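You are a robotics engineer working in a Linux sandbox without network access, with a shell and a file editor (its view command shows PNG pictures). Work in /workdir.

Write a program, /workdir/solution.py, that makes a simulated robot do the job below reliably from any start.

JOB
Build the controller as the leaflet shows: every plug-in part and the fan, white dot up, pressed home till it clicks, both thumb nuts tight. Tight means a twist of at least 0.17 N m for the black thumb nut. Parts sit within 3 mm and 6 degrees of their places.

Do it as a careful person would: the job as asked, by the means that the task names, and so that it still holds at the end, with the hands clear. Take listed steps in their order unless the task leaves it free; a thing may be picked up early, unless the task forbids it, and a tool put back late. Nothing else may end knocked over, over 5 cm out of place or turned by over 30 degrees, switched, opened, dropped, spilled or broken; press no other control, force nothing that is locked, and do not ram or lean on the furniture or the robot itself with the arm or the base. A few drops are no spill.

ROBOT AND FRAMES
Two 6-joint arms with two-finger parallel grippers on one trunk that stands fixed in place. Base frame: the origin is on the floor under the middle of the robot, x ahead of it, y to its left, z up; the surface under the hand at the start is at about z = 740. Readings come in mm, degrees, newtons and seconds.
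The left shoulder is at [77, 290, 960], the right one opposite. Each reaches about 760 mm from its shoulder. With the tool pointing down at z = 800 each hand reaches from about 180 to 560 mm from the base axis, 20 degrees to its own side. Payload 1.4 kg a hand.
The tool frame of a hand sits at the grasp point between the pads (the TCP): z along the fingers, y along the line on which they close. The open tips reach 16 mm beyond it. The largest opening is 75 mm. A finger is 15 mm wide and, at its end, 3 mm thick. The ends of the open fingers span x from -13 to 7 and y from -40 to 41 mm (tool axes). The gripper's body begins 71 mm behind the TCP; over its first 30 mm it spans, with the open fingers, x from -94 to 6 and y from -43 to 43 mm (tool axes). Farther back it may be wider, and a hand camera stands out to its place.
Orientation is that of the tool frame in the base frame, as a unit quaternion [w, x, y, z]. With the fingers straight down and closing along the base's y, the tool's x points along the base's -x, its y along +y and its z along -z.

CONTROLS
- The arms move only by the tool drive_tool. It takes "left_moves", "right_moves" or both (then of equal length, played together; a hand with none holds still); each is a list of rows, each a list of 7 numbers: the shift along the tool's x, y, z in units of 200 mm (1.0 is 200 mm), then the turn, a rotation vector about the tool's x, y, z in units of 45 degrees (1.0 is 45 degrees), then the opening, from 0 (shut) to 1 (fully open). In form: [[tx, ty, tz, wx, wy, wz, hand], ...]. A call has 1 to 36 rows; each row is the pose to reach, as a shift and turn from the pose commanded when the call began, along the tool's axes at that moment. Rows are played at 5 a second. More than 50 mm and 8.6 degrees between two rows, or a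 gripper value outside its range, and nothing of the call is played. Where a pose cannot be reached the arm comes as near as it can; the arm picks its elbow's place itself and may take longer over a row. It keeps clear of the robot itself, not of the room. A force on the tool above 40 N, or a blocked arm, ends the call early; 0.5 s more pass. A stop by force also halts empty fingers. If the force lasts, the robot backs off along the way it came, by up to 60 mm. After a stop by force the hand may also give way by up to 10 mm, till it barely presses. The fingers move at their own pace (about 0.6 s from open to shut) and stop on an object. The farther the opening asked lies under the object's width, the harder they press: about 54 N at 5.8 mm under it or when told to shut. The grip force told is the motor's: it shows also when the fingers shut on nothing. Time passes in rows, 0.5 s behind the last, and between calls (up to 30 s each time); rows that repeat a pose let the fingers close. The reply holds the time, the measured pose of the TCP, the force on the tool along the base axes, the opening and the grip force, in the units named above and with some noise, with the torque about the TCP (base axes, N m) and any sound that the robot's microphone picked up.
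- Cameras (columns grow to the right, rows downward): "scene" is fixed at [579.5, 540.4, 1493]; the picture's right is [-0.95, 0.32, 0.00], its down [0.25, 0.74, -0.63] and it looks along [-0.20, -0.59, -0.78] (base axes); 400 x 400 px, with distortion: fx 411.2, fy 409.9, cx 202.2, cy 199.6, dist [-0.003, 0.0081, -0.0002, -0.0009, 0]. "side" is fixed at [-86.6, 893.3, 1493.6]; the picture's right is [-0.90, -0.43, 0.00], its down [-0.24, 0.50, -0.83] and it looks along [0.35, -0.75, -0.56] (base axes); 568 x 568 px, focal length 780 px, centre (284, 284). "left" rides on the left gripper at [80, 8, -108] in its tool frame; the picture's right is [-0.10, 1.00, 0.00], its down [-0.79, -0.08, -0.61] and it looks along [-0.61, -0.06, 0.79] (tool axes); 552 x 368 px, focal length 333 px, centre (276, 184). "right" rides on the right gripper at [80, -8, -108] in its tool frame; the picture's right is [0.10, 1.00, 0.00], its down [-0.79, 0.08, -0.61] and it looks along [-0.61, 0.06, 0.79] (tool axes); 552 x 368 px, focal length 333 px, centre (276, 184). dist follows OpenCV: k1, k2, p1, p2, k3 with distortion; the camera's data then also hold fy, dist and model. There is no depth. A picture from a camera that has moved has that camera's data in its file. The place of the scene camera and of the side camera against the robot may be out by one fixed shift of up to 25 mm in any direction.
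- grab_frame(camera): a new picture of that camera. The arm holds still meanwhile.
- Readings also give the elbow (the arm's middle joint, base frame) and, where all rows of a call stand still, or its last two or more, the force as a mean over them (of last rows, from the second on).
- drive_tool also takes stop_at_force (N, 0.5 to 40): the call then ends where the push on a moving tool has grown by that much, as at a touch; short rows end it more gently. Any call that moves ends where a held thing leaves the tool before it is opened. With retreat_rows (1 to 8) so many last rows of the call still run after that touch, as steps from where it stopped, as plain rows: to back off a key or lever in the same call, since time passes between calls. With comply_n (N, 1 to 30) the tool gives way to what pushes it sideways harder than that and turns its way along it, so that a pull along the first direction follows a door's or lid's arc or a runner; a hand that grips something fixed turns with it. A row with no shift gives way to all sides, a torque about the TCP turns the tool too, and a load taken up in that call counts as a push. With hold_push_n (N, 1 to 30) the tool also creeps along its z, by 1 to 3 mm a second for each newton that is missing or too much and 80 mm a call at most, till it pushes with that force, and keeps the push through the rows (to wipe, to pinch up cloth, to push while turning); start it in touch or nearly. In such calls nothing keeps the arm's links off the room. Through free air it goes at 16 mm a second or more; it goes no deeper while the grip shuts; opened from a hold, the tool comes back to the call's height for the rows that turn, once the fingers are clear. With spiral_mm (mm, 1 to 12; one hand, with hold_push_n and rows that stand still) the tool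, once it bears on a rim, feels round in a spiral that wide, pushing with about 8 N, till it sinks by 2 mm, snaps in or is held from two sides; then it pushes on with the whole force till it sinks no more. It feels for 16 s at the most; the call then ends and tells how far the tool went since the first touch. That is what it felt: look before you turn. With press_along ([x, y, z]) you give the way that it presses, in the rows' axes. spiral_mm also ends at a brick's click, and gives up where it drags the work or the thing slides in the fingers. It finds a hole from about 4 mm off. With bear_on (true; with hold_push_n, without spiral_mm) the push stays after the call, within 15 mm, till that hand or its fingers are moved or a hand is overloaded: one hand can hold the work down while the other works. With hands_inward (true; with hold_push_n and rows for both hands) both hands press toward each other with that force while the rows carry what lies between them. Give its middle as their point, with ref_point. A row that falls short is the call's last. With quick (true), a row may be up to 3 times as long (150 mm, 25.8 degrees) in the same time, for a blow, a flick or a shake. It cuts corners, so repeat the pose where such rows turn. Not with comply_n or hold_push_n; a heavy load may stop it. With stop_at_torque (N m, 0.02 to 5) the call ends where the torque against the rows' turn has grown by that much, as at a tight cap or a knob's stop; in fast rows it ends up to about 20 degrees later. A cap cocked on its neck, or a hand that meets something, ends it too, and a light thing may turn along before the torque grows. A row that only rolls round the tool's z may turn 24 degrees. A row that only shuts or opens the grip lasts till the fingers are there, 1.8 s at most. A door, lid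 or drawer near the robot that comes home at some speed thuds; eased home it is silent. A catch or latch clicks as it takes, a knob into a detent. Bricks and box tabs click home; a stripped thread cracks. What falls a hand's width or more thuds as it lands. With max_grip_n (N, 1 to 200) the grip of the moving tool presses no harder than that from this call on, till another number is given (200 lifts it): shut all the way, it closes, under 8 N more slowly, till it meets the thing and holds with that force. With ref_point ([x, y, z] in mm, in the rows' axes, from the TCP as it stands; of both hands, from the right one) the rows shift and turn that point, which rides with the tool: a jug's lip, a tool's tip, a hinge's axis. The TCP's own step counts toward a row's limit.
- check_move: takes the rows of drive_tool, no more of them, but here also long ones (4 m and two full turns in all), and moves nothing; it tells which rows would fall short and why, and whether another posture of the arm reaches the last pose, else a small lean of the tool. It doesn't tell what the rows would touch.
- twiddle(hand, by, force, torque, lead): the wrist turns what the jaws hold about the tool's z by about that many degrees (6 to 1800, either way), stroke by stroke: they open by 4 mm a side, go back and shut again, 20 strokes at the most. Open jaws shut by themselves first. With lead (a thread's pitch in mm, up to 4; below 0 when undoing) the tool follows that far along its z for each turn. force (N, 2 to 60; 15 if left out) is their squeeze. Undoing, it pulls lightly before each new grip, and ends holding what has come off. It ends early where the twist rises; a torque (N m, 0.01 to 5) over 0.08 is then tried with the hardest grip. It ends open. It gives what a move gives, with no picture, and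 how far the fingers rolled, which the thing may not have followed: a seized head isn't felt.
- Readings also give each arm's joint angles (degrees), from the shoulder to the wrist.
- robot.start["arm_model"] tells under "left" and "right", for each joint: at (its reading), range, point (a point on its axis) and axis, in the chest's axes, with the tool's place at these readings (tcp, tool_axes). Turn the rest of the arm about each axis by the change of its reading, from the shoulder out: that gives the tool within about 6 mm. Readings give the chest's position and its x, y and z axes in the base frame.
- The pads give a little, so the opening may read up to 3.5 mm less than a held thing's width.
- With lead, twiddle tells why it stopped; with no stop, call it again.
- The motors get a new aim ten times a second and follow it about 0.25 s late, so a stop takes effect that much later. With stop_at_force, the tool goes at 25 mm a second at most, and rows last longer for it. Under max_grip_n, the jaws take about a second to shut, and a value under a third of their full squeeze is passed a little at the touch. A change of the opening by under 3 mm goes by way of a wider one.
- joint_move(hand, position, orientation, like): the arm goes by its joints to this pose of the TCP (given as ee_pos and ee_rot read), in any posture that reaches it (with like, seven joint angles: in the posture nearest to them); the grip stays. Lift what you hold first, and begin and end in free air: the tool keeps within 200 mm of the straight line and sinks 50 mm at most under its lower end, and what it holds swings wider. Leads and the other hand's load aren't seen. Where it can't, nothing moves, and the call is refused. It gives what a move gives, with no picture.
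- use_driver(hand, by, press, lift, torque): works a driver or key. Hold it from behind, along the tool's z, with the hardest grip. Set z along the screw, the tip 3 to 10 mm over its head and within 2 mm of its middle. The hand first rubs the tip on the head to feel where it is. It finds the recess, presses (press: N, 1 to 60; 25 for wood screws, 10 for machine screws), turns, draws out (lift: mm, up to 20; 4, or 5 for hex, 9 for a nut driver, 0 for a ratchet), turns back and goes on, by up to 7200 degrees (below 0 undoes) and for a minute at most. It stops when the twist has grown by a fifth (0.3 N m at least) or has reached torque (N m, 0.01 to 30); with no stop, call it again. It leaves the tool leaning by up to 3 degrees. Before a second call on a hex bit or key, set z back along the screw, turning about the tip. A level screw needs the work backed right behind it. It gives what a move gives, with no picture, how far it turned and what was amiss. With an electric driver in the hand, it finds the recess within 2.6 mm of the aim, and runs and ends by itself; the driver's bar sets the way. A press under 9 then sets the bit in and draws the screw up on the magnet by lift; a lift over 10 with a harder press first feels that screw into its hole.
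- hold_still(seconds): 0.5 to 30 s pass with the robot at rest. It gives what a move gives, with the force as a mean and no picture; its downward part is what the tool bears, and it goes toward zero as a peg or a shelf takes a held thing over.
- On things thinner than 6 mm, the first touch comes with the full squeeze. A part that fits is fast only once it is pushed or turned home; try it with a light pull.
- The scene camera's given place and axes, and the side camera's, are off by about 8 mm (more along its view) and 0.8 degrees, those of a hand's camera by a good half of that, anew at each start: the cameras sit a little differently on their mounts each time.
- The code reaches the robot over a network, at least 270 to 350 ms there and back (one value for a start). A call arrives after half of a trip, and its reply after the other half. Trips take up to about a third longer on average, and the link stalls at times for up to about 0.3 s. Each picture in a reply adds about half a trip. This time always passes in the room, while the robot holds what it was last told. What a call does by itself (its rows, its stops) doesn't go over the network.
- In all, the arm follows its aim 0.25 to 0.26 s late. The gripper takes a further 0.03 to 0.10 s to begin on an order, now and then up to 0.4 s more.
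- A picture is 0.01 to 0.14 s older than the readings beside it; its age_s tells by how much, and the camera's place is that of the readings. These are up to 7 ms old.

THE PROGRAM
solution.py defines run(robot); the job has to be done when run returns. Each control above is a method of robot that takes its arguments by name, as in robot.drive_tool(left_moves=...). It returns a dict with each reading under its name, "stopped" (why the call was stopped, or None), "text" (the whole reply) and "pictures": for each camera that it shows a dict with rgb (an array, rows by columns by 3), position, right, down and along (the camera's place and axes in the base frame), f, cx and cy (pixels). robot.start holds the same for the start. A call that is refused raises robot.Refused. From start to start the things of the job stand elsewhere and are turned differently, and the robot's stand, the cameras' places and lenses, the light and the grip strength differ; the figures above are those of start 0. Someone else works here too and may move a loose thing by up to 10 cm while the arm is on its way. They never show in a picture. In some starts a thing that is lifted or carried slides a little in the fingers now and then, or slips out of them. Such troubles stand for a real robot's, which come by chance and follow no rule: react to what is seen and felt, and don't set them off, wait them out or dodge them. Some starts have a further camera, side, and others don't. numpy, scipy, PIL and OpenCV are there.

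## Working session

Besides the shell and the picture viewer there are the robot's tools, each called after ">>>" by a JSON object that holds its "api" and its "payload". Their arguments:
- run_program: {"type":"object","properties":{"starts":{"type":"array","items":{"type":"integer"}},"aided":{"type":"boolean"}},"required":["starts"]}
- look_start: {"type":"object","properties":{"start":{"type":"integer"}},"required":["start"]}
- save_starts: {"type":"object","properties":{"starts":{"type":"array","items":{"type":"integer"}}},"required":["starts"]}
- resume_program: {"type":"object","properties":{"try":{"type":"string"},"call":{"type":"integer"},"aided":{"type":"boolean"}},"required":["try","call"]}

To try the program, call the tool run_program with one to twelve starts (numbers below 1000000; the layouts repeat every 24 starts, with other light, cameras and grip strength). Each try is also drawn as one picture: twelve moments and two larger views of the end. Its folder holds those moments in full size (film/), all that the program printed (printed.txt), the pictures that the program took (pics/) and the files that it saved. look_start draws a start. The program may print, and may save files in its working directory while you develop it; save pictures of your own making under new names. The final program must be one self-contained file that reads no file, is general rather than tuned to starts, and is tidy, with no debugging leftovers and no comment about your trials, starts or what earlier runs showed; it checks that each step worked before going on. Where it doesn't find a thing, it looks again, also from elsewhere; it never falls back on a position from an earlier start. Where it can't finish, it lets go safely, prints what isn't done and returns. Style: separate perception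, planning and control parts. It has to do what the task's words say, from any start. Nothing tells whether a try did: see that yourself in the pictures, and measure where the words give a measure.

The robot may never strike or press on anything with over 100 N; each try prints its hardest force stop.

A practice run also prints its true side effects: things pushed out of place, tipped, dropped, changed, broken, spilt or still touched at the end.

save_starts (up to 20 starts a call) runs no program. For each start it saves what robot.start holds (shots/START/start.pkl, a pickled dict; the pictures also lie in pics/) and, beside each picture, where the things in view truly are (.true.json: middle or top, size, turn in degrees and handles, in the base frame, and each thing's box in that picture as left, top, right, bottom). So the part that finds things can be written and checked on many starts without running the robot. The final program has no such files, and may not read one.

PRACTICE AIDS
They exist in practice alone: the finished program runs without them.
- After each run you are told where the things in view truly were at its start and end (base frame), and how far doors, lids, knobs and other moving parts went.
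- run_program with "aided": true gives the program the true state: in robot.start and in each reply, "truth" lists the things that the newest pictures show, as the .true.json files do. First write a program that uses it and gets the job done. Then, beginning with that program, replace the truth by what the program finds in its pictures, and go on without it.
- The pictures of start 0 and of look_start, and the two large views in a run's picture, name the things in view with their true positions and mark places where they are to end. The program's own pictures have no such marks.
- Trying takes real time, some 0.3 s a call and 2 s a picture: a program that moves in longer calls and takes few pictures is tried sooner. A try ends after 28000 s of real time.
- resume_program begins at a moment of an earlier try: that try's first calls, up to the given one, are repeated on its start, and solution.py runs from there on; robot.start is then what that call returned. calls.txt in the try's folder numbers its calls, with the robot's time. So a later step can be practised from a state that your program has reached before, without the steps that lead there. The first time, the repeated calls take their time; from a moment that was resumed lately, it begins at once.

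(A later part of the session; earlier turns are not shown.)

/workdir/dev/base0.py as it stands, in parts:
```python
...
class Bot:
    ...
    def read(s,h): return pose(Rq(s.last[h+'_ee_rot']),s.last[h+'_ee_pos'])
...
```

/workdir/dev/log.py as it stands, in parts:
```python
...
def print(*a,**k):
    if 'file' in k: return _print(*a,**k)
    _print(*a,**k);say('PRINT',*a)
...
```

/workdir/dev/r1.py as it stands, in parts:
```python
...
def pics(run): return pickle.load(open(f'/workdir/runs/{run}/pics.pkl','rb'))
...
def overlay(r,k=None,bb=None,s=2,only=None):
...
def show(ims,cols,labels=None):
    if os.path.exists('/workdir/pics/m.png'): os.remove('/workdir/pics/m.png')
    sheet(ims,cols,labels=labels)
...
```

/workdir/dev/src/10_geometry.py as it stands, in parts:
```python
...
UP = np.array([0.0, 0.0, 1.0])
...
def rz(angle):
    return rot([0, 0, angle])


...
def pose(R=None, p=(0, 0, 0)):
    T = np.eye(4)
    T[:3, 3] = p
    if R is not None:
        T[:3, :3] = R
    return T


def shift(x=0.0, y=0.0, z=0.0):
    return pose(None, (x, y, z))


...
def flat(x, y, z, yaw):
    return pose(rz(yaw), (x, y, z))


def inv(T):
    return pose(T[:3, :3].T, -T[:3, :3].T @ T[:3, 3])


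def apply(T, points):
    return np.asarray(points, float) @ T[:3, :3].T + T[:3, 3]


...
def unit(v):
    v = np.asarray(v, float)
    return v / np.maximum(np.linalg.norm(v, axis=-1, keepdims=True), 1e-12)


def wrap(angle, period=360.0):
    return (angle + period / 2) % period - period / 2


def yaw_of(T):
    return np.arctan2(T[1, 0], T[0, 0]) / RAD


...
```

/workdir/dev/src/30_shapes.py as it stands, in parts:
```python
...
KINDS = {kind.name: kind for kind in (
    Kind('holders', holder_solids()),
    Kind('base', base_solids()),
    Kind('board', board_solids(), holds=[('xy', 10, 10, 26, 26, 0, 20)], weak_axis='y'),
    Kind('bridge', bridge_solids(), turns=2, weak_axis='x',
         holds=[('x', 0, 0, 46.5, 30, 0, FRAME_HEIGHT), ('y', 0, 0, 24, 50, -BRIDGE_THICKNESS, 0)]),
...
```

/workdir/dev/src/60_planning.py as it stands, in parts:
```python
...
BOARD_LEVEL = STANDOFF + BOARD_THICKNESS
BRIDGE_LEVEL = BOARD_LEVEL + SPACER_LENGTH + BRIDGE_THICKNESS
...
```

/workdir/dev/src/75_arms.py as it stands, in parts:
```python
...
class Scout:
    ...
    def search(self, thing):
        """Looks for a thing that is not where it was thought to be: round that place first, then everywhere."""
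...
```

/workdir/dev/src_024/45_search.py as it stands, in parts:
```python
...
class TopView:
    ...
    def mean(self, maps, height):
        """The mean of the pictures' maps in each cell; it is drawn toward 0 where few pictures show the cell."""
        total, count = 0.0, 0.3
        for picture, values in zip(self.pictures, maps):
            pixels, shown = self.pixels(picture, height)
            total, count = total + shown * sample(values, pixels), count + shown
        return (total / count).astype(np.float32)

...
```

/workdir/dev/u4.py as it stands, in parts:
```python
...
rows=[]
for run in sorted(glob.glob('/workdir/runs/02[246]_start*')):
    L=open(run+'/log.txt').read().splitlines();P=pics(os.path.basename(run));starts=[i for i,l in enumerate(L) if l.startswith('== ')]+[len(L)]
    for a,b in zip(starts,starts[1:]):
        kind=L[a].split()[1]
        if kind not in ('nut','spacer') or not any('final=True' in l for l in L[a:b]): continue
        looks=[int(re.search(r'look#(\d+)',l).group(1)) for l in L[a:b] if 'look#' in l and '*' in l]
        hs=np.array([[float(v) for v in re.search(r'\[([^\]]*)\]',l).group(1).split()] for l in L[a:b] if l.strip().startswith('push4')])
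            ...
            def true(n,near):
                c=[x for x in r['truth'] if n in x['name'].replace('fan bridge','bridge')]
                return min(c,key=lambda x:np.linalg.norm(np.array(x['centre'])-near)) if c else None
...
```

```bash
cd /workdir/dev; cat > u5.py <<'E'
from r1 import *
def true(r,n,near):
    c=[x for x in r['truth'] if n in x['name'].replace('fan bridge','bridge')]
    return min(c,key=lambda x:np.linalg.norm(np.array(x['centre'])-near)) if c else None
def tpose(x,n,like=None):
    B=flat(0,0,0,x['yaw']);B[:3,3]=x['centre']-B[:3,:3]@KINDS[n].shape.middle
    return B
SEAT={'base':np.eye(4),'board':shift(z=BOARD_LEVEL),'bridge':shift(0,6,BRIDGE_LEVEL)}
rows=[]
for run in sorted(glob.glob('/workdir/runs/02[246]_start*')):
    L=open(run+'/log.txt').read().splitlines();P=pics(os.path.basename(run));starts=[i for i,l in enumerate(L) if l.startswith('== ')]+[len(L)]
    for a,b in zip(starts,starts[1:]):
        kind=L[a].split()[1]
        if kind not in ('fan','board','bridge') or not any('final=True' in l for l in L[a:b]): continue
        looks=[int(re.search(r'look#(\d+)',l).group(1)) for l in L[a:b] if 'look#' in l and '*' in l]
        pushes=sum(l.strip().startswith('push') for l in L[a:b])
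        E=[]
        for k in looks[:3]:
            r=P[k];th={n:T for n,T,h,bb in r['things']};n,T=[(n,T) for n,T,h,bb in r['things'] if h][0]
            x=true(r,n,T[:3,3]);tb=true(r,'base',T[:3,3]);tr=true(r,'bridge',T[:3,3])
            if not x or not tb or T[2,3]<810 or (kind=='fan' and not tr): continue
            m=apply(T,KINDS[n].shape.middle);e=m-x['centre']
            tg=apply(tpose(tb,'base'),[0,6*(kind!='board'),70]) if kind!='fan' else np.array(tr['centre'])
            u=unit(m-r['camera'][:3,3]);f=unit(u*[1,1,0]);s=np.cross(UP,f);ds=[]
            for p in ('base','board','bridge'):
                if p not in th or (kind=='board' and p!='base') or (kind=='bridge' and p=='bridge'): ds.append([np.nan]*4);continue
                B=th[p]
                if p=='bridge' and abs(wrap(yaw_of(B)-yaw_of(th['base'])))>90: B=B@pose(rz(180))
                B=B@inv(SEAT[p]);q=apply(B,[0,6*(kind!='board'),70 if kind!='fan' else BRIDGE_LEVEL+1.5]);d=e-(q-tg)
                dy=wrap(yaw_of(T)-x['yaw']-(yaw_of(B)-tb['yaw']),90)
                ds.append([d@f,d@s,d[2],dy])
            E.append(np.ravel(ds))
        if E: rows.append((run[-2:],kind,np.mean(E,0),pushes))
for kind in ('board','bridge','fan'):
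    A=np.array([r[2] for r in rows if r[1]==kind]).reshape(-1,3,4)
    print(kind,len(A));print(' mean',np.mean(A,0).round(1).tolist());print(' sd',np.std(A,0).round(2).tolist());M=np.nanmean(A,1);print(' avg',M.mean(0).round(2),M.std(0).round(2))
    for r in rows:
        if r[1]==kind and (r[3]>(1 if kind=='fan' else 7)): print('  ',r[0],r[2][np.isfinite(r[2])].round(1),r[3])
E
timeout 250 python3 u5.py 2>&1 | tail -60
```

```text
board 36
 mean [[-0.3, 0.2, 0.1, -0.0], [nan, nan, nan, nan], [nan, nan, nan, nan]]
 sd [[0.73, 0.89, 0.72, 0.18], [nan, nan, nan, nan], [nan, nan, nan, nan]]
 avg [-0.28  0.16  0.11 -0.02] [0.73 0.89 0.72 0.18]
   48 [-0.5  0.3 -0.6 -0.2] 8
   50 [ 0.5  1.1 -0.3  0. ] 9
   53 [0.2 0.6 0.3 0. ] 9
   60 [ 0.1  0.2 -0.4  0.2] 10
   61 [-0.4  1.  -0.1  0.1] 17
   62 [-0.1  0.7  0.2  0.4] 11
   63 [-1.2  0.1 -0.4  0.2] 36
   67 [ 0.   2.1  1.3 -0. ] 8
   69 [-0.2  0.7 -0.1  0.1] 18
   72 [-0.4  1.3 -0.4  0. ] 12
   73 [-0.3  0.6 -0.1 -0.1] 9
   74 [ 0.  -1.3 -1.3 -0.2] 10
   80 [-2.4  1.9  0.1 -0.3] 16
bridge 35
 mean [[-0.4, 0.0, 0.9, 0.1], [0.1, -0.0, 0.7, 0.1], [nan, nan, nan, nan]]
 sd [[1.08, 0.5, 0.63, 0.33], [1.19, 0.66, 0.62, 0.36], [nan, nan, nan, nan]]
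 avg [-0.18 -0.01  0.83  0.11] [0.93 0.54 0.62 0.34]
   51 [ 2.9  0.6  1.3 -0.2  0.3  0.1  1.  -0.3] 24
   54 [-0.8 -0.2  1.9  0.1  0.1 -0.4  1.4 -0. ] 27
   67 [ 0.1  0.   2.   0.1 -0.3 -0.3  1.5  0.1] 8
   69 [-1.1 -0.2  0.7  0.2 -0.5 -0.3  0.3  0.2] 8
   70 [ 0.1  0.3  1.7  0.3  1.1 -0.2  1.4  0.3] 11
   71 [ 0.7  0.4  1.5 -0.1 -0.2  0.6  1.  -0.1] 12
   72 [ 0.9 -0.1  0.9 -0.2  1.8 -0.4  0.9 -0.1] 9
   76 [-1.5  0.7  1.5 -0.1 -1.4  0.7  1.3 -0.1] 8
   77 [-0.5  0.2  1.5 -0.1  1.6  1.9  1.1  0.6] 8
   83 [-0.3  0.5  1.1  0.2 -0.5  0.7  1.   0.2] 10
fan 45
 mean [[0.2, -0.0, -0.3, -0.1], [0.2, 0.1, -0.5, -0.0], [0.0, -0.1, -1.0, 0.1]]
 sd [[1.36, 0.98, 0.93, 0.36], [1.59, 0.9, 0.95, 0.37], [1.28, 0.68, 0.93, 0.64]]
 avg [ 0.14 -0.01 -0.58  0.01] [1.24 0.77 0.92 0.39]
   48 [ 0.6  1.3  0.4 -0.2 -1.1  0.8 -0.1 -0.3  0.4  0.2 -0.7  0. ] 4
   48 [-1.2  0.4  0.4 -0.4 -1.  -1.  -0.3 -0.5 -0.3  0.2 -0.7 -0.2] 3
   49 [-1.2 -0.2  0.6  0.4 -1.1  0.4  0.6  0.5 -0.2  0.1  0.1  0.3] 4
   51 [ 2.2  0.6 -0.6 -0.9  1.9  0.5 -1.1 -0.7  1.9  0.8 -1.2 -0.6] 3
   52 [-1.9 -1.  -1.4  0.6 -0.9 -1.  -1.6  0.6 -1.8 -0.3 -2.2  0.8] 3
   52 [-0.7 -0.6  1.8 -0.  -0.8 -0.7  1.7 -0.3 -4.  -2.5  0.9  3.2] 3
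   52 [-1.9  0.2 -1.1  0.  -1.8  0.1 -1.4 -0.3 -3.1 -0.1 -1.8  0.2] 3
   52 [-1.3 -0.5  2.4 -0.3 -1.5 -0.5  2.1 -0.6 -0.3  0.2  1.7 -0.1] 3
   52 [-1.6  2.8 -2.4  0.3 -1.3  2.6 -2.7 -0.  -2.8  2.5 -3.1  0.5] 3
   52 [ 0.3 -2.  -2.8 -0.1  4.7 -1.9 -3.1 -0.4  0.1 -1.1 -3.7  0.1] 3
   54 [ 4.1 -0.6 -1.2 -0.3  4.8 -0.4 -1.1 -0.3  1.6 -0.4 -2.1  0. ] 2
   55 [-0.1 -0.6  0.2 -0.5 -1.7  0.3  0.1 -0.2  0.2 -0.  -0.7 -0.6] 4
   55 [ 0.6  0.4 -1.  -0.   1.2  1.6 -1.2  0.2  1.1  0.1 -2.   0. ] 3
   60 [ 0.3 -0.8 -0.3 -0.1 -0.  -0.7 -0.3  0.   0.3 -0.6 -1.1  0.1] 2
   70 [ 0.7 -0.5  0.6  0.3  1.4 -0.3  0.3  0.5  1.7 -0.7 -0.2  0.6] 4
   70 [-0.4 -1.6  0.7 -0.1 -0.9 -0.3  0.5  0.2 -0.1 -0.5  0.   0.2] 4
   70 [-0.9 -0.4 -1.2 -0.7 -2.6 -0.9 -1.4 -0.5 -1.9  0.1 -1.9 -0.5] 6
   71 [ 1.6  0.9 -0.7  0.6  1.5  0.5 -1.1  0.6  1.3  0.5 -1.5  0.7] 2
   76 [ 2.7 -0.9 -0.5  0.   2.  -1.  -0.6  0.1  1.3 -0.5 -1.6  0.3] 5
   79 [ 2.1 -0.1  0.1 -0.7  1.9 -0.7 -0.1  0.1  1.9 -0.2 -0.1 -1. ] 4
   79 [ 3.2 -1.  -0.3 -0.3  2.9 -1.1 -0.6  0.2 -0.3 -0.2 -0.6 -0. ] 2
   81 [-0.5  2.2 -0.4  0.2 -0.3  1.6 -0.9  0.2 -2.2 -0.1 -0.9  1.5] 4
   81 [-1.8  1.6 -2.3 -0.4 -1.2  1.9 -2.7 -0.5  0.8  0.  -1.9  0.6] 2
```

```bash
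cd /workdir/dev; cat > u6.py <<'E'
from r1 import *
P=pics('026_start80');Q=pics('026_start81');R=pics('026_start76')
show([overlay(P[12],s=1.3),overlay(P[14],s=1.3),overlay(Q[122],s=1.3),overlay(R[106],s=1.3)],2)
E
timeout 100 python3 u6.py
```

```text
(no output)
```

View /workdir/pics/m.png

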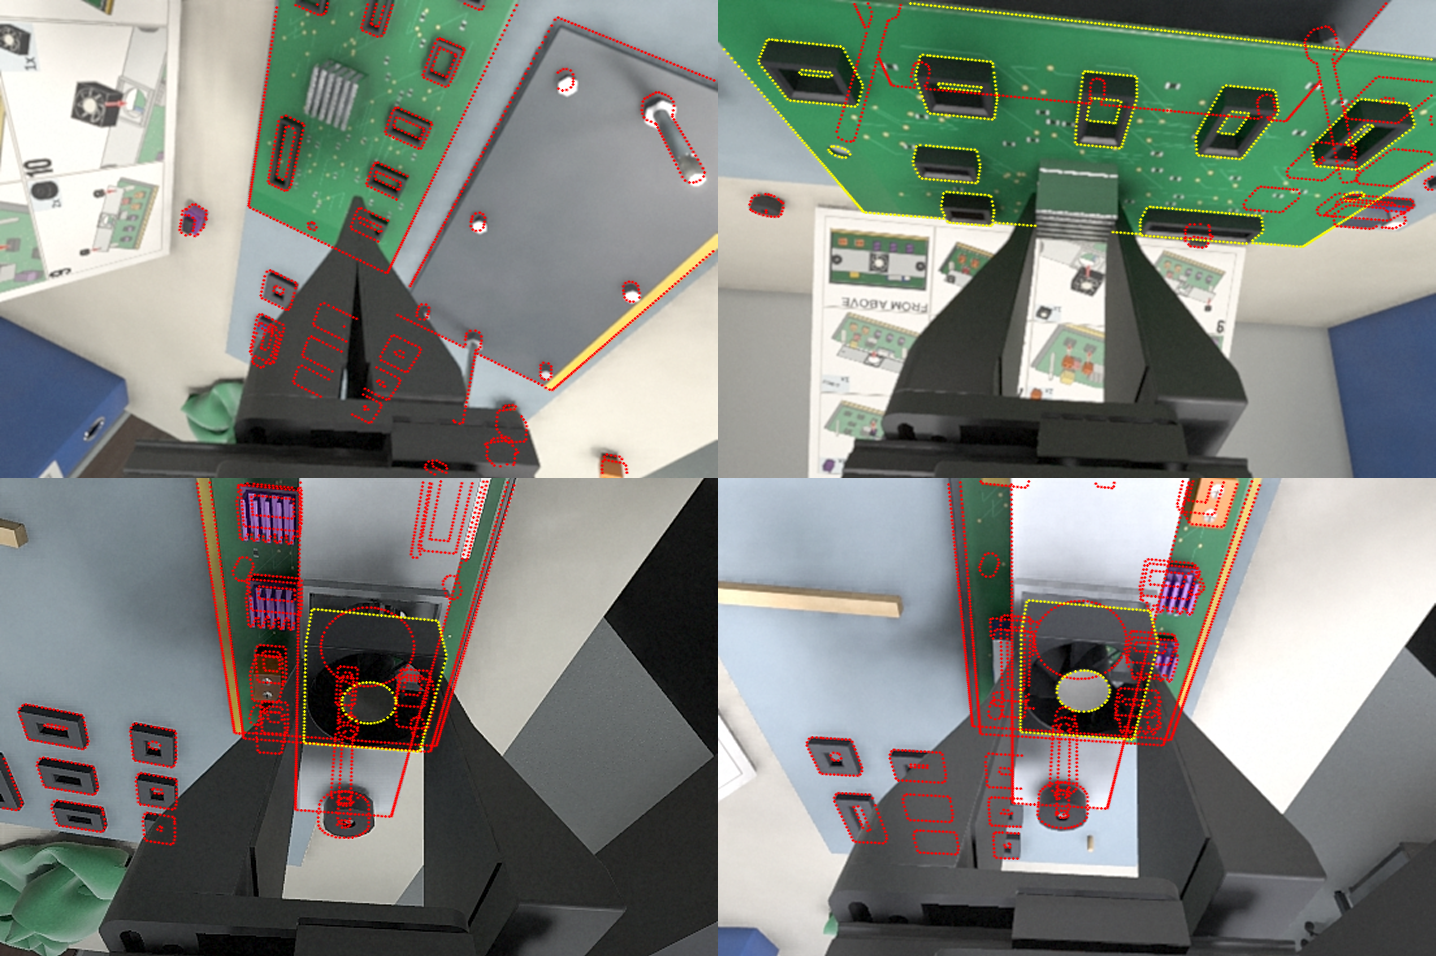

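```bash
cd /workdir/runs; grep -n "PRINT\|^== \| ! " 026_start82/log.txt | cut -c1-200 | head -70; echo; grep -n "PRINT" 026_start74/log.txt 026_start83/log.txt 026_start79/log.txt 026_start76/log.txt| cut -c1-160
```

```text
28:== board c26 t38 cpu22
42:== processor c54 t110 cpu27
56:== driver c82 t162 cpu32
69:== driver c108 t214 cpu36
85:== driver c138 t263 cpu42
94:   ! c152 F[-2 -2  0] Tz0.0 w0.0  2 (right hand): the held thing left the tool 
95:PRINT Trying again: a thing has slipped out of the fingers.
105:== driver c164 t315 cpu46
119:== fuse c192 t365 cpu50
136:PRINT Trying again: the fuse did not click home.
139:== fuse c247 t502 cpu55
153:== relay c277 t554 cpu58
167:== terminal c306 t605 cpu62
186:PRINT Trying again: the terminal did not click home.
189:== terminal c367 t748 cpu71
200:== terminal c389 t788 cpu75
209:   ! c405 F[ 0 -1  0] Tz0.02 w0.0  18 (left hand): the held thing left the tool max 41 N
210:PRINT Trying again: a thing has slipped out of the fingers.
220:== terminal c418 t856 cpu82
231:== terminal c440 t897 cpu88
242:== terminal c461 t935 cpu93
255:== terminal c485 t980 cpu96
268:== spacer c507 t1020 cpu99
304:== spacer c575 t1189 cpu108
366:PRINT Trying again: the spacer did not go onto the posts.
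369:== spacer c734 t1511 cpu120
384:== bridge c759 t1559 cpu125
396:== nut c784 t1609 cpu127
417:   ! c854 F[-2  0  0] Tz-0.07 w22.0  23 (right hand): the torque grew by the amount asked max 41 N
427:== nut c870 t1841 cpu134
448:   ! c938 F[-3 -2  0] Tz-0.06 w23.8  26 (right hand): the torque grew by the amount asked max 41 N
461:== fan c964 t2086 cpu141
474:PRINT The controller is built.

026_start74/log.txt:62:PRINT Trying again: the processor could not be set down.
026_start74/log.txt:328:PRINT The controller is built.
026_start83/log.txt:166:PRINT Trying again: the terminal could not be set down.
026_start83/log.txt:308:PRINT Trying again: the nut did not go onto the posts.
026_start83/log.txt:349:PRINT Trying again: the nut did not go onto the posts.
026_start83/log.txt:392:PRINT Stopped, because a nut did not get tight.
026_start83/log.txt:393:PRINT Not done: nut, nut, fan
026_start79/log.txt:333:PRINT Trying again: the fan did not click home.
026_start79/log.txt:353:PRINT The controller is built.
026_start76/log.txt:132:PRINT Trying again: the fingers missed the terminal.
026_start76/log.txt:185:PRINT Trying again: the hand did not get round the spacer.
026_start76/log.txt:324:PRINT Trying again: the fan did not click home.
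026_start76/log.txt:341:PRINT The controller is built.
```

```bash
cd /workdir/dev; timeout 200 python3 u4.py | head -8
```

```text
spacer 70 mean [ -0.6   0.1   0.5  -0.6   0.1   0.3 -46.5  52.7  54.8   1. ] sd [  1.1   0.6   1.1   1.2   0.6   1.1 144.6  78.1   1.1]
  mean of landmarks sd [1.12 0.54 1.12]
  corr fwd~z -0.63 [-0.62 -0.32]
nut 69 mean [ 0.2  0.1 -0.2  0.4 -0.2 -0.4  0.2 -0.3 -1.   0.7] sd [1.  0.6 0.7 0.8 0.6 0.6 1.  0.5 0.8]
  mean of landmarks sd [0.68 0.43 0.64]
  corr fwd~z -0.21 [-0.31  0.14]
48 nut [ 1.   0.6 -1.2  0.8  0.  -1.4  0.9 -0.1 -2.   0.7] dz -0.7 2
48 nut [ 3.3 -1.3 -0.6 -0.6 -0.1 -0.8 -0.7 -0.5 -1.4  0.7] dz -0.3 13
```

```bash
cd /workdir/runs; sed -n '85,96p;119,138p;167,256p' 026_start82/log.txt | grep -v "identify" | cut -c1-190
```

```text
== driver c138 t263 cpu42
   look#34 c140 r hol92 
   look#35 c142 r bas77 boa74 fus64 ter87 
  enter driver [361.  98. 759.] m1.80  [err [ -0.8 -10.3  -0.3] y-1 t0/0]
  pick c142 right final=True w18.3 at[359.  98. 778.] lean10 q[53. 63. 53. 56. 98. 65.] grasp[-2.7  0.  28.9] open8
   look#36 c144 r bas77 boa88 hol93 dri86 fus64 ter86 
   close w16.8
   shut w16.8 off [-0.1  0.5 -0.2]  [err [ -0.8 -10.2  -0.4] y-1 t0/0]
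   ! c152 F[-2 -2  0] Tz0.0 w0.0  2 (right hand): the held thing left the tool 
PRINT Trying again: a thing has slipped out of the fingers.
  SEARCH driver
== fuse c192 t365 cpu50
   look#48 c195 l spa81 
   look#49 c197 l  
  enter fuse [350. 193. 750.] m1.39  [err [ 2.9 -9.5 -0.3] y-2 t0/0]
  pick c197 right final=True w6.0 at[350. 190. 765.] lean30 q[ 58.  68.  50.  36.  70. -37.] grasp[-3.9  0.  24.6] open8
   look#50 c200 r spa35/11 fus67 
   close w5.2
   shut w5.2 off [ 0.1 -0.5 -0.4]  [err [ 2.2 -9.9 -0.4] y-2 t0/0]
   look#51 c210 r *fus17 bas60 boa72 hol90 rel73  [err [ -8.6 -12.2  -0.6] y-2 t0/0]
   look#52 c212 r *fus16 bas66 boa68 hol90 rel74  [err [ -7.7 -11.3  -1. ] y-2 t0/0]
    push25 c215 [-0.9 -0.7  0. ] y-0.3 F[ 1 -2 13] Tz0.05 w4.9  [-0.3, -0.4, -2.9]
   look#53 c220 r *fus31 boa33 bas36 hol92 rel77 spa33  [err [ -8.4 -12.4  -0.9] y-2 t0/0]
    push25 c223 [-0.9 -1.2  0.2] y0.2 F[ 0 -4 11] Tz0.02 w5.2  [0.0, 0.5, 0.1]
   look#54 c229 r *fus28 boa32 bas40 hol90 rel69  [err [ -8.4 -12.9  -0.1] y-2 t0/0]
    push25 c232 [-1.5 -2.4  0.7] y0.4 F[ 1 -6  8] Tz0.01 w4.9  [-1.1, 0.6, 0.0]
    push30 c233 [-1.1 -6.1 -6.5] y-0.1 F[  0 -10  30] Tz0.0 w4.9  
PRINT Trying again: the fuse did not click home.
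   look#55 c242 r *fus72 spa36  [err [ 2.1 -9.7  0.5] y-1 t1/1]
    push4 c244 [-382.6  -65.9  -28.6] y11.0 F[-3 -2  3] Tz-0.01 w4.9  
== terminal c306 t605 cpu62
   look#68 c308 r hol89/21 bas83 spa95 
   look#69 c310 r bas65 boa52 hol90/19 spa40 
  enter terminal [415.  27. 760.] m1.73  [err [ -3.  -11.7  -0.1] y-2 t0/0]
  pick c310 right final=True w16.0 at[415.  25. 777.] lean10 q[ 45.  58.  63.  48.  85. -32.] grasp[ 0.   2.2 28. ] open8
   look#70 c312 r hol93 spa73 ter93 ter75 
   close w15.0
   shut w15.0 off [-1.6 -0.6 -3. ]  [err [ -2.6 -11.8  -0.5] y-2 t0/0]
   look#71 c324 r *ter63 bas79 boa84 hol90 fan90 spa46  [err [ -7.1 -11.3  -1.5] y-2 t0/0]
   look#72 c328 r *ter63 bas81 boa83 fan94 hol92 spa40  [err [ -7.  -11.2  -1.7] y-1 t0/0]
    push25 c331 [-0.6 -0.9 -1. ] y-0.7 F[-1 -2  7] Tz0.09 w15.0  [0.0, 0.0, -3.3] max 41 N
    push30 c332 [ 0.6 -3.1 -4.6] y-0.5 F[-1 -1 29] Tz0.03 w15.0  max 41 N
   look#73 c337 r *ter64 bas70 boa41 fan95 hol92 spa39  [err [ -7.4 -11.5  -0.3] y-1 t1/0]
    push25 c340 [-0.9 -1.9 -0.8] y1.0 F[-1 -2 10] Tz0.07 w15.0  [-0.4, 0.7, -0.2] max 41 N
    push30 c341 [ 0.3 -4.9 -4.8] y1.0 F[ 0 -3 28] Tz0.0 w15.0  max 41 N
   look#74 c349 r *ter63 bas71/11 boa39 fan95 hol91 spa43  [err [ -7.6 -11.3  -0.1] y-1 t0/0]
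    push25 c352 [-0.9 -3.3 -0.1] y0.3 F[ 2 -3  6] Tz0.04 w15.0  [-1.1, 0.2, -0.5] max 41 N
    push30 c353 [ 0.6 -6.5 -6.1] y0.4 F[ 2 -3 29] Tz-0.02 w15.0  max 41 N
PRINT Trying again: the terminal did not click home.
   look#75 c362 r *ter73 hol91 spa68 ter71  [err [ -2.4 -12.1  -1.3] y-1 t1/1]
    push4 c364 [-209.6   38.2  -19.8] y-9.3 F[0 0 6] Tz0.0 w15.0  max 41 N
== terminal c367 t748 cpu71
   look#76 c370 l  
   look#77 c372 l  
  enter terminal [662. 127. 747.] m1.77  [err [  6.1 -18.9   1.4] y-2 t90/90]
  pick c372 left final=False w16.0 at[655. 127. 763.] lean40 q[ 18.  69.  53.  21. 107.  14.] grasp[ 0.  15.3  4. ] open8 to[410. 379. 746.] tilt90
   look#78 c374 l ter87 
   close w14.7
   shut w14.7 off [ 1.7 -0.4 -0.4]  [err [  6.  -19.    1.5] y-2 t90/90]
   look#79 c384 l *ter83  [err [ 6.9 -8.6 -0.1] y-1 t90/91]
    push4 c386 [-560.9   10.7  -21.7] y3.5 F[ 0 -1  4] Tz0.02 w14.7  max 41 N
== terminal c389 t788 cpu75
   look#80 c391 l spa26 hol92 
   look#81 c393 l  
  enter terminal [411. 388. 747.] m1.57  [err [  6.9 -10.    0.7] y-1 t92/90]
  pick c393 left final=False w16.0 at[411. 398. 760.] lean35 q[-33.  59.  84.  59.  65.  48.] grasp[ 0.  13.8 20.5] open8 to[360.  10. 749.] tilt0
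   look#82 c395 l ter95 
   close w15.0
   shut w15.0 off [-0.9  0.5 -0.4]  [err [  6.7 -11.2   1.3] y-1 t92/90]
   ! c405 F[ 0 -1  0] Tz0.02 w0.0  18 (left hand): the held thing left the tool max 41 N
PRINT Trying again: a thing has slipped out of the fingers.
  SEARCH terminal
   look#83 c408 l boa78 bas82 hol95 spa43 ter85 
   look#84 c410 l boa88 bas82 hol96 spa57 spa25 ter91 
   look#85 c413 r hol95 spa84 spa38 ter84 
   look#86 c416 l boa80 bas82 hol91 ter89 
   look#87 c418 l hol92 spa25 
  enter terminal [405. 126. 754.] m1.76  [err [  1.1 -11.1  -1. ] y-1 t92/90]
  search -> True
== terminal c418 t856 cpu82
   look#88 c420 l boa83 bas84 hol92 ter84 
   look#89 c422 l hol93 spa24 
  enter terminal [405. 126. 754.] m1.75  [err [  1.1 -11.2  -1.1] y-1 t92/90]
  pick c422 left final=False w16.0 at[408. 127. 769.] lean0 q[22. 46. 90. 45. 93. 34.] grasp[ 0.  14.9 14.1] open8 to[430. 299. 746.] tilt90
   look#90 c424 l hol94 spa42 ter86 ter90 
   close w15.0
   shut w15.0 off [0.2 0.1 0.4]  [err [  0.9 -11.8  -0.4] y-1 t92/90]
   look#91 c435 l *ter88 spa8  [err [  5.9 -12.9  -1.2] y-1 t90/88]
    push4 c437 [-480.7   33.9  -22.7] y3.7 F[-1  0  6] Tz-0.01 w15.0  max 41 N
== terminal c440 t897 cpu88
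   look#92 c442 l hol93 spa50/11 
   look#93 c444 l  
  enter terminal [429. 311. 748.] m1.44  [err [  5.3 -11.3   1.6] y-4 t94/90]
  pick c444 left final=False w16.0 at[430. 323. 760.] lean35 q[-22.  55.  91.  50.  62.  58.] grasp[ 0. 12. 23.] open10 to[360.  10. 749.] tilt0
   look#94 c446 l spa9 ter93 
   close w15.0
   shut w15.0 off [-2.5  0.6 -0.4]  [err [  4.8 -12.2   2.1] y-3 t94/90]
   look#95 c456 l *ter71 boa58 bas75 hol83 ter89  [err [ -4.4 -11.6  -0.3] y-1 t1/4]
    push4 c458 [-188.   -15.   -20.2] y4.0 F[-2 -1  3] Tz0.01 w15.0  max 41 N
== terminal c461 t935 cpu93
   look#96 c463 l boa89 bas64 hol92 ter89 
   look#97 c465 l boa83 bas74/14 
  enter terminal [363.  11. 760.] m1.83  [err [ -3.  -11.1  -0.1] y-1 t0/0]
  pick c465 right final=True w12.3 at[363.  10. 777.] lean5 q[ 50.  51.  78.  45.  87. -40.] grasp[-1.1  0.  27.9] open8
   look#98 c468 r hol95 spa54 ter92 ter84 
   close w11.9
   shut w11.9 off [0.7 0.1 0.1]  [err [ -3.2 -11.3  -0.4] y-1 t0/0]
   look#99 c479 r *ter62 boa77 bas81  [err [ -8.7 -11.1  -0.2] y-2 t0/1]
    push25 c481 [ 1.6  0.4 -0.9] y-0.3 F[-1  1  6] Tz0.02 w11.9  5 (right hand): it sank and bears again, or is held from two sides [-0.2, -0.5, -5.4] heard: snap max 41 N
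   look#100 c485 r boa80/9 bas90 ter94 
   left at [-0.   0.1 -0.4 -0.  -0.1  0.3] True  [err [ -9.2 -11.3  -0.1] y-1 t0/0]
== terminal c485 t980 cpu96
   look#101 c487 r bas74 boa92 hol90 spa38 
```

```bash
cd /workdir/runs; sed -n '48,66p' 026_start74/log.txt | cut -c1-200; echo; sed -n '154,170p' 026_start83/log.txt | cut -c1-200; echo; sed -n '124,133p;178,186p' 026_start76/log.txt | cut -c1-200; echo; awk '/^== relay/{p=1} /^== terminal/{p=0} p' 026_start79/log.txt | cut -c1-220
```

```text
    push5 c62 [ 0.7  0.  -0.8] y-0.1 F[-2  0  4] Tz-0.12 w25.4  
   look#18 c66 r boa87 bas65 hol95/10 pro54 rel68 ter83 
   left at [-0.6  0.5  0.  -0.1 -0.1  0.2] True  [err [ 9.1 -7.3 -0.2] y-1 t0/0]
== processor c66 t150 cpu28
   look#19 c69 l hol87 dri88 
   look#20 c71 l dri84 
   identify processor [638. 100. 754.] -> [640. 100. 753.] merit 1.57 tilt 19
  enter processor [640. 100. 753.] m1.57  [err [ 15.  -10.   -2.2] y0 t19/20]
  pick c71 left final=False w17.6 at[630.  97. 773.] lean34 q[ 22.  75.  35.  47. 112.  46.] grasp[16.5  0.  23.9] open12 to[330. 190. 740.] tilt0
   look#21 c73 l pro78 
   close w16.8
   shut w16.8 off [ 3.4 -4.5  0.1]  [err [ 15.1 -10.   -2.1] y-0 t19/20]
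   look#22 c84 l *pro60 hol91 dri72  [err [11.7 -3.5 -0. ] y-1 t0/1]
   ! c85 F[1 0 0] Tz0.02 w16.8  left hand out of reach, approached as far as the arm can: row 1 (row 1: the arm would meet the robot's body; short by 7.0 mm and 1.0 degrees)
PRINT Trying again: the processor could not be set down.
   ! c86 F[0 0 0] Tz0.0 w16.8  left hand out of reach, approached as far as the arm can: row 1 (row 1: the arm would meet the robot's body; short by 13.0 mm and 0.0 degrees)
   ! c87 F[ 0  1 -1] Tz-0.01 w16.8  left hand out of reach, approached as far as the arm can: row 1 (row 1: the arm would meet the robot's body; short by 12.0 mm and 0.0 degrees)
   look#23 c91 l *pro66  [err [ -8.1  -1.7 -33.4] y1 t19/18]
    push4 c93 [-184.9  182.9  -21.4] y26.7 F[-2  0  2] Tz0.0 w16.8  

   look#62 c277 l boa81 bas93 bri82 ter94 nut95 
   left at [-0.4 -0.7 -0.3  0.2 -0.1 -0.9] True  [err [ 4.9 -3.6 -0.6] y-1 t0/1]
== terminal c277 t518 cpu60
   look#63 c279 l  
   look#64 c281 l  
   identify terminal [225. 242. 751.] -> [223. 243. 751.] merit 1.60 tilt 1
  enter terminal [222. 243. 751.] m1.60  [err [ 5.4 -1.  -0.2] y0 t0/0]
  pick c281 left final=False w12.3 at[224. 241. 766.] lean25 q[ 31.  34. 127.  45.  96. -18.] grasp[ 2.4  0.  25.9] open8 to[370. 380. 740.] tilt0
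   look#65 c283 l ter70 
   close w12.2
   shut w12.2 off [ 1.5 -0.3  0.3]  [err [ 5.6 -0.9 -0.2] y-0 t0/0]
   look#66 c293 l *ter92  [err [10.4 -4.3  0.6] y-1 t1/1]
PRINT Trying again: the terminal could not be set down.
   look#67 c298 l *ter78  [err [ 7.2 -0.1  1.1] y-2 t0/0]
    push4 c300 [-250.  -113.1  -28.4] y39.6 F[0 0 4] Tz0.0 w12.2  
== terminal c303 t568 cpu65
   look#68 c305 l  

== terminal c209 t394 cpu54
   look#52 c211 l hol90 bas59 spa33 
   look#53 c213 l boa87 bas81 bri85 ter87 fan96 
   identify terminal [346.  76. 759.] -> [346.  76. 759.] merit 1.77 tilt 1
  enter terminal [346.  76. 759.] m1.77  [err [ 9.7 -0.  -0.9] y0 t0/0]
  pick c213 right final=True w16.0 at[346.  76. 776.] lean0 q[ 58.  55.  70.  56.  89. -86.] grasp[ 0.  -0.  27.3] open8
   look#54 c216 r ter0 ter85 
   close w0.0
PRINT Trying again: the fingers missed the terminal.
== terminal c226 t427 cpu57
== spacer c306 t577 cpu74
   look#72 c309 l hol88 spa17 
   look#73 c311 l  
   identify spacer [616. 194. 771.] -> [616. 196. 771.] merit 1.01 tilt 0
  enter spacer [617. 197. 771.] m1.01  [err [11.6 -0.2  0.4] y0 t0/0]
  pick c311 left final=True w14.0 at[611. 198. 792.] lean40 q[10. 50. 85.  8. 87. -3.] grasp[-5.9  0.  42.5] open8
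   look#74 c313 l spa49 spa29 
PRINT Trying again: the hand did not get round the spacer.
== spacer c320 t609 cpu77

== relay c181 t324 cpu49
   look#46 c183 l hol93 
   look#47 c185 l  
   identify relay [658. 123. 760.] -> [659. 124. 761.] merit 1.63 tilt 1
  enter relay [660. 124. 760.] m1.63  [err [ 6.8 13.8  0.1] y2 t0/0]
  pick c185 left final=True w19.0 at[656. 130. 774.] lean50 q[ 10.  70.  52.  20.  53. -40.] grasp[ 0.   7.6 24.6] open8
   look#48 c187 l rel95 nut93 
   close w18.0
   shut w18.0 off [ 0.  -0.6 -0. ]  [err [ 5.9 13.2  0. ] y2 t0/0]
   look#49 c199 l *rel39 boa75 bas72  [err [ 9.8  9.9 -0.8] y1 t0/0]
    push25 c202 [-1.4  3.4 -0.9] y2.2 F[-3  2  3] Tz0.0 w18.0  5 (left hand): it sank and bears again, or is held from two sides [-1.4, -0.6, -5.0] heard: snap
   look#50 c207 l boa87 bas62 rel86 
   left at [-0.7 -0.5  0.4  0.1 -0.1  1.1] True  [err [10.   9.9 -0.8] y1 t0/4]
```

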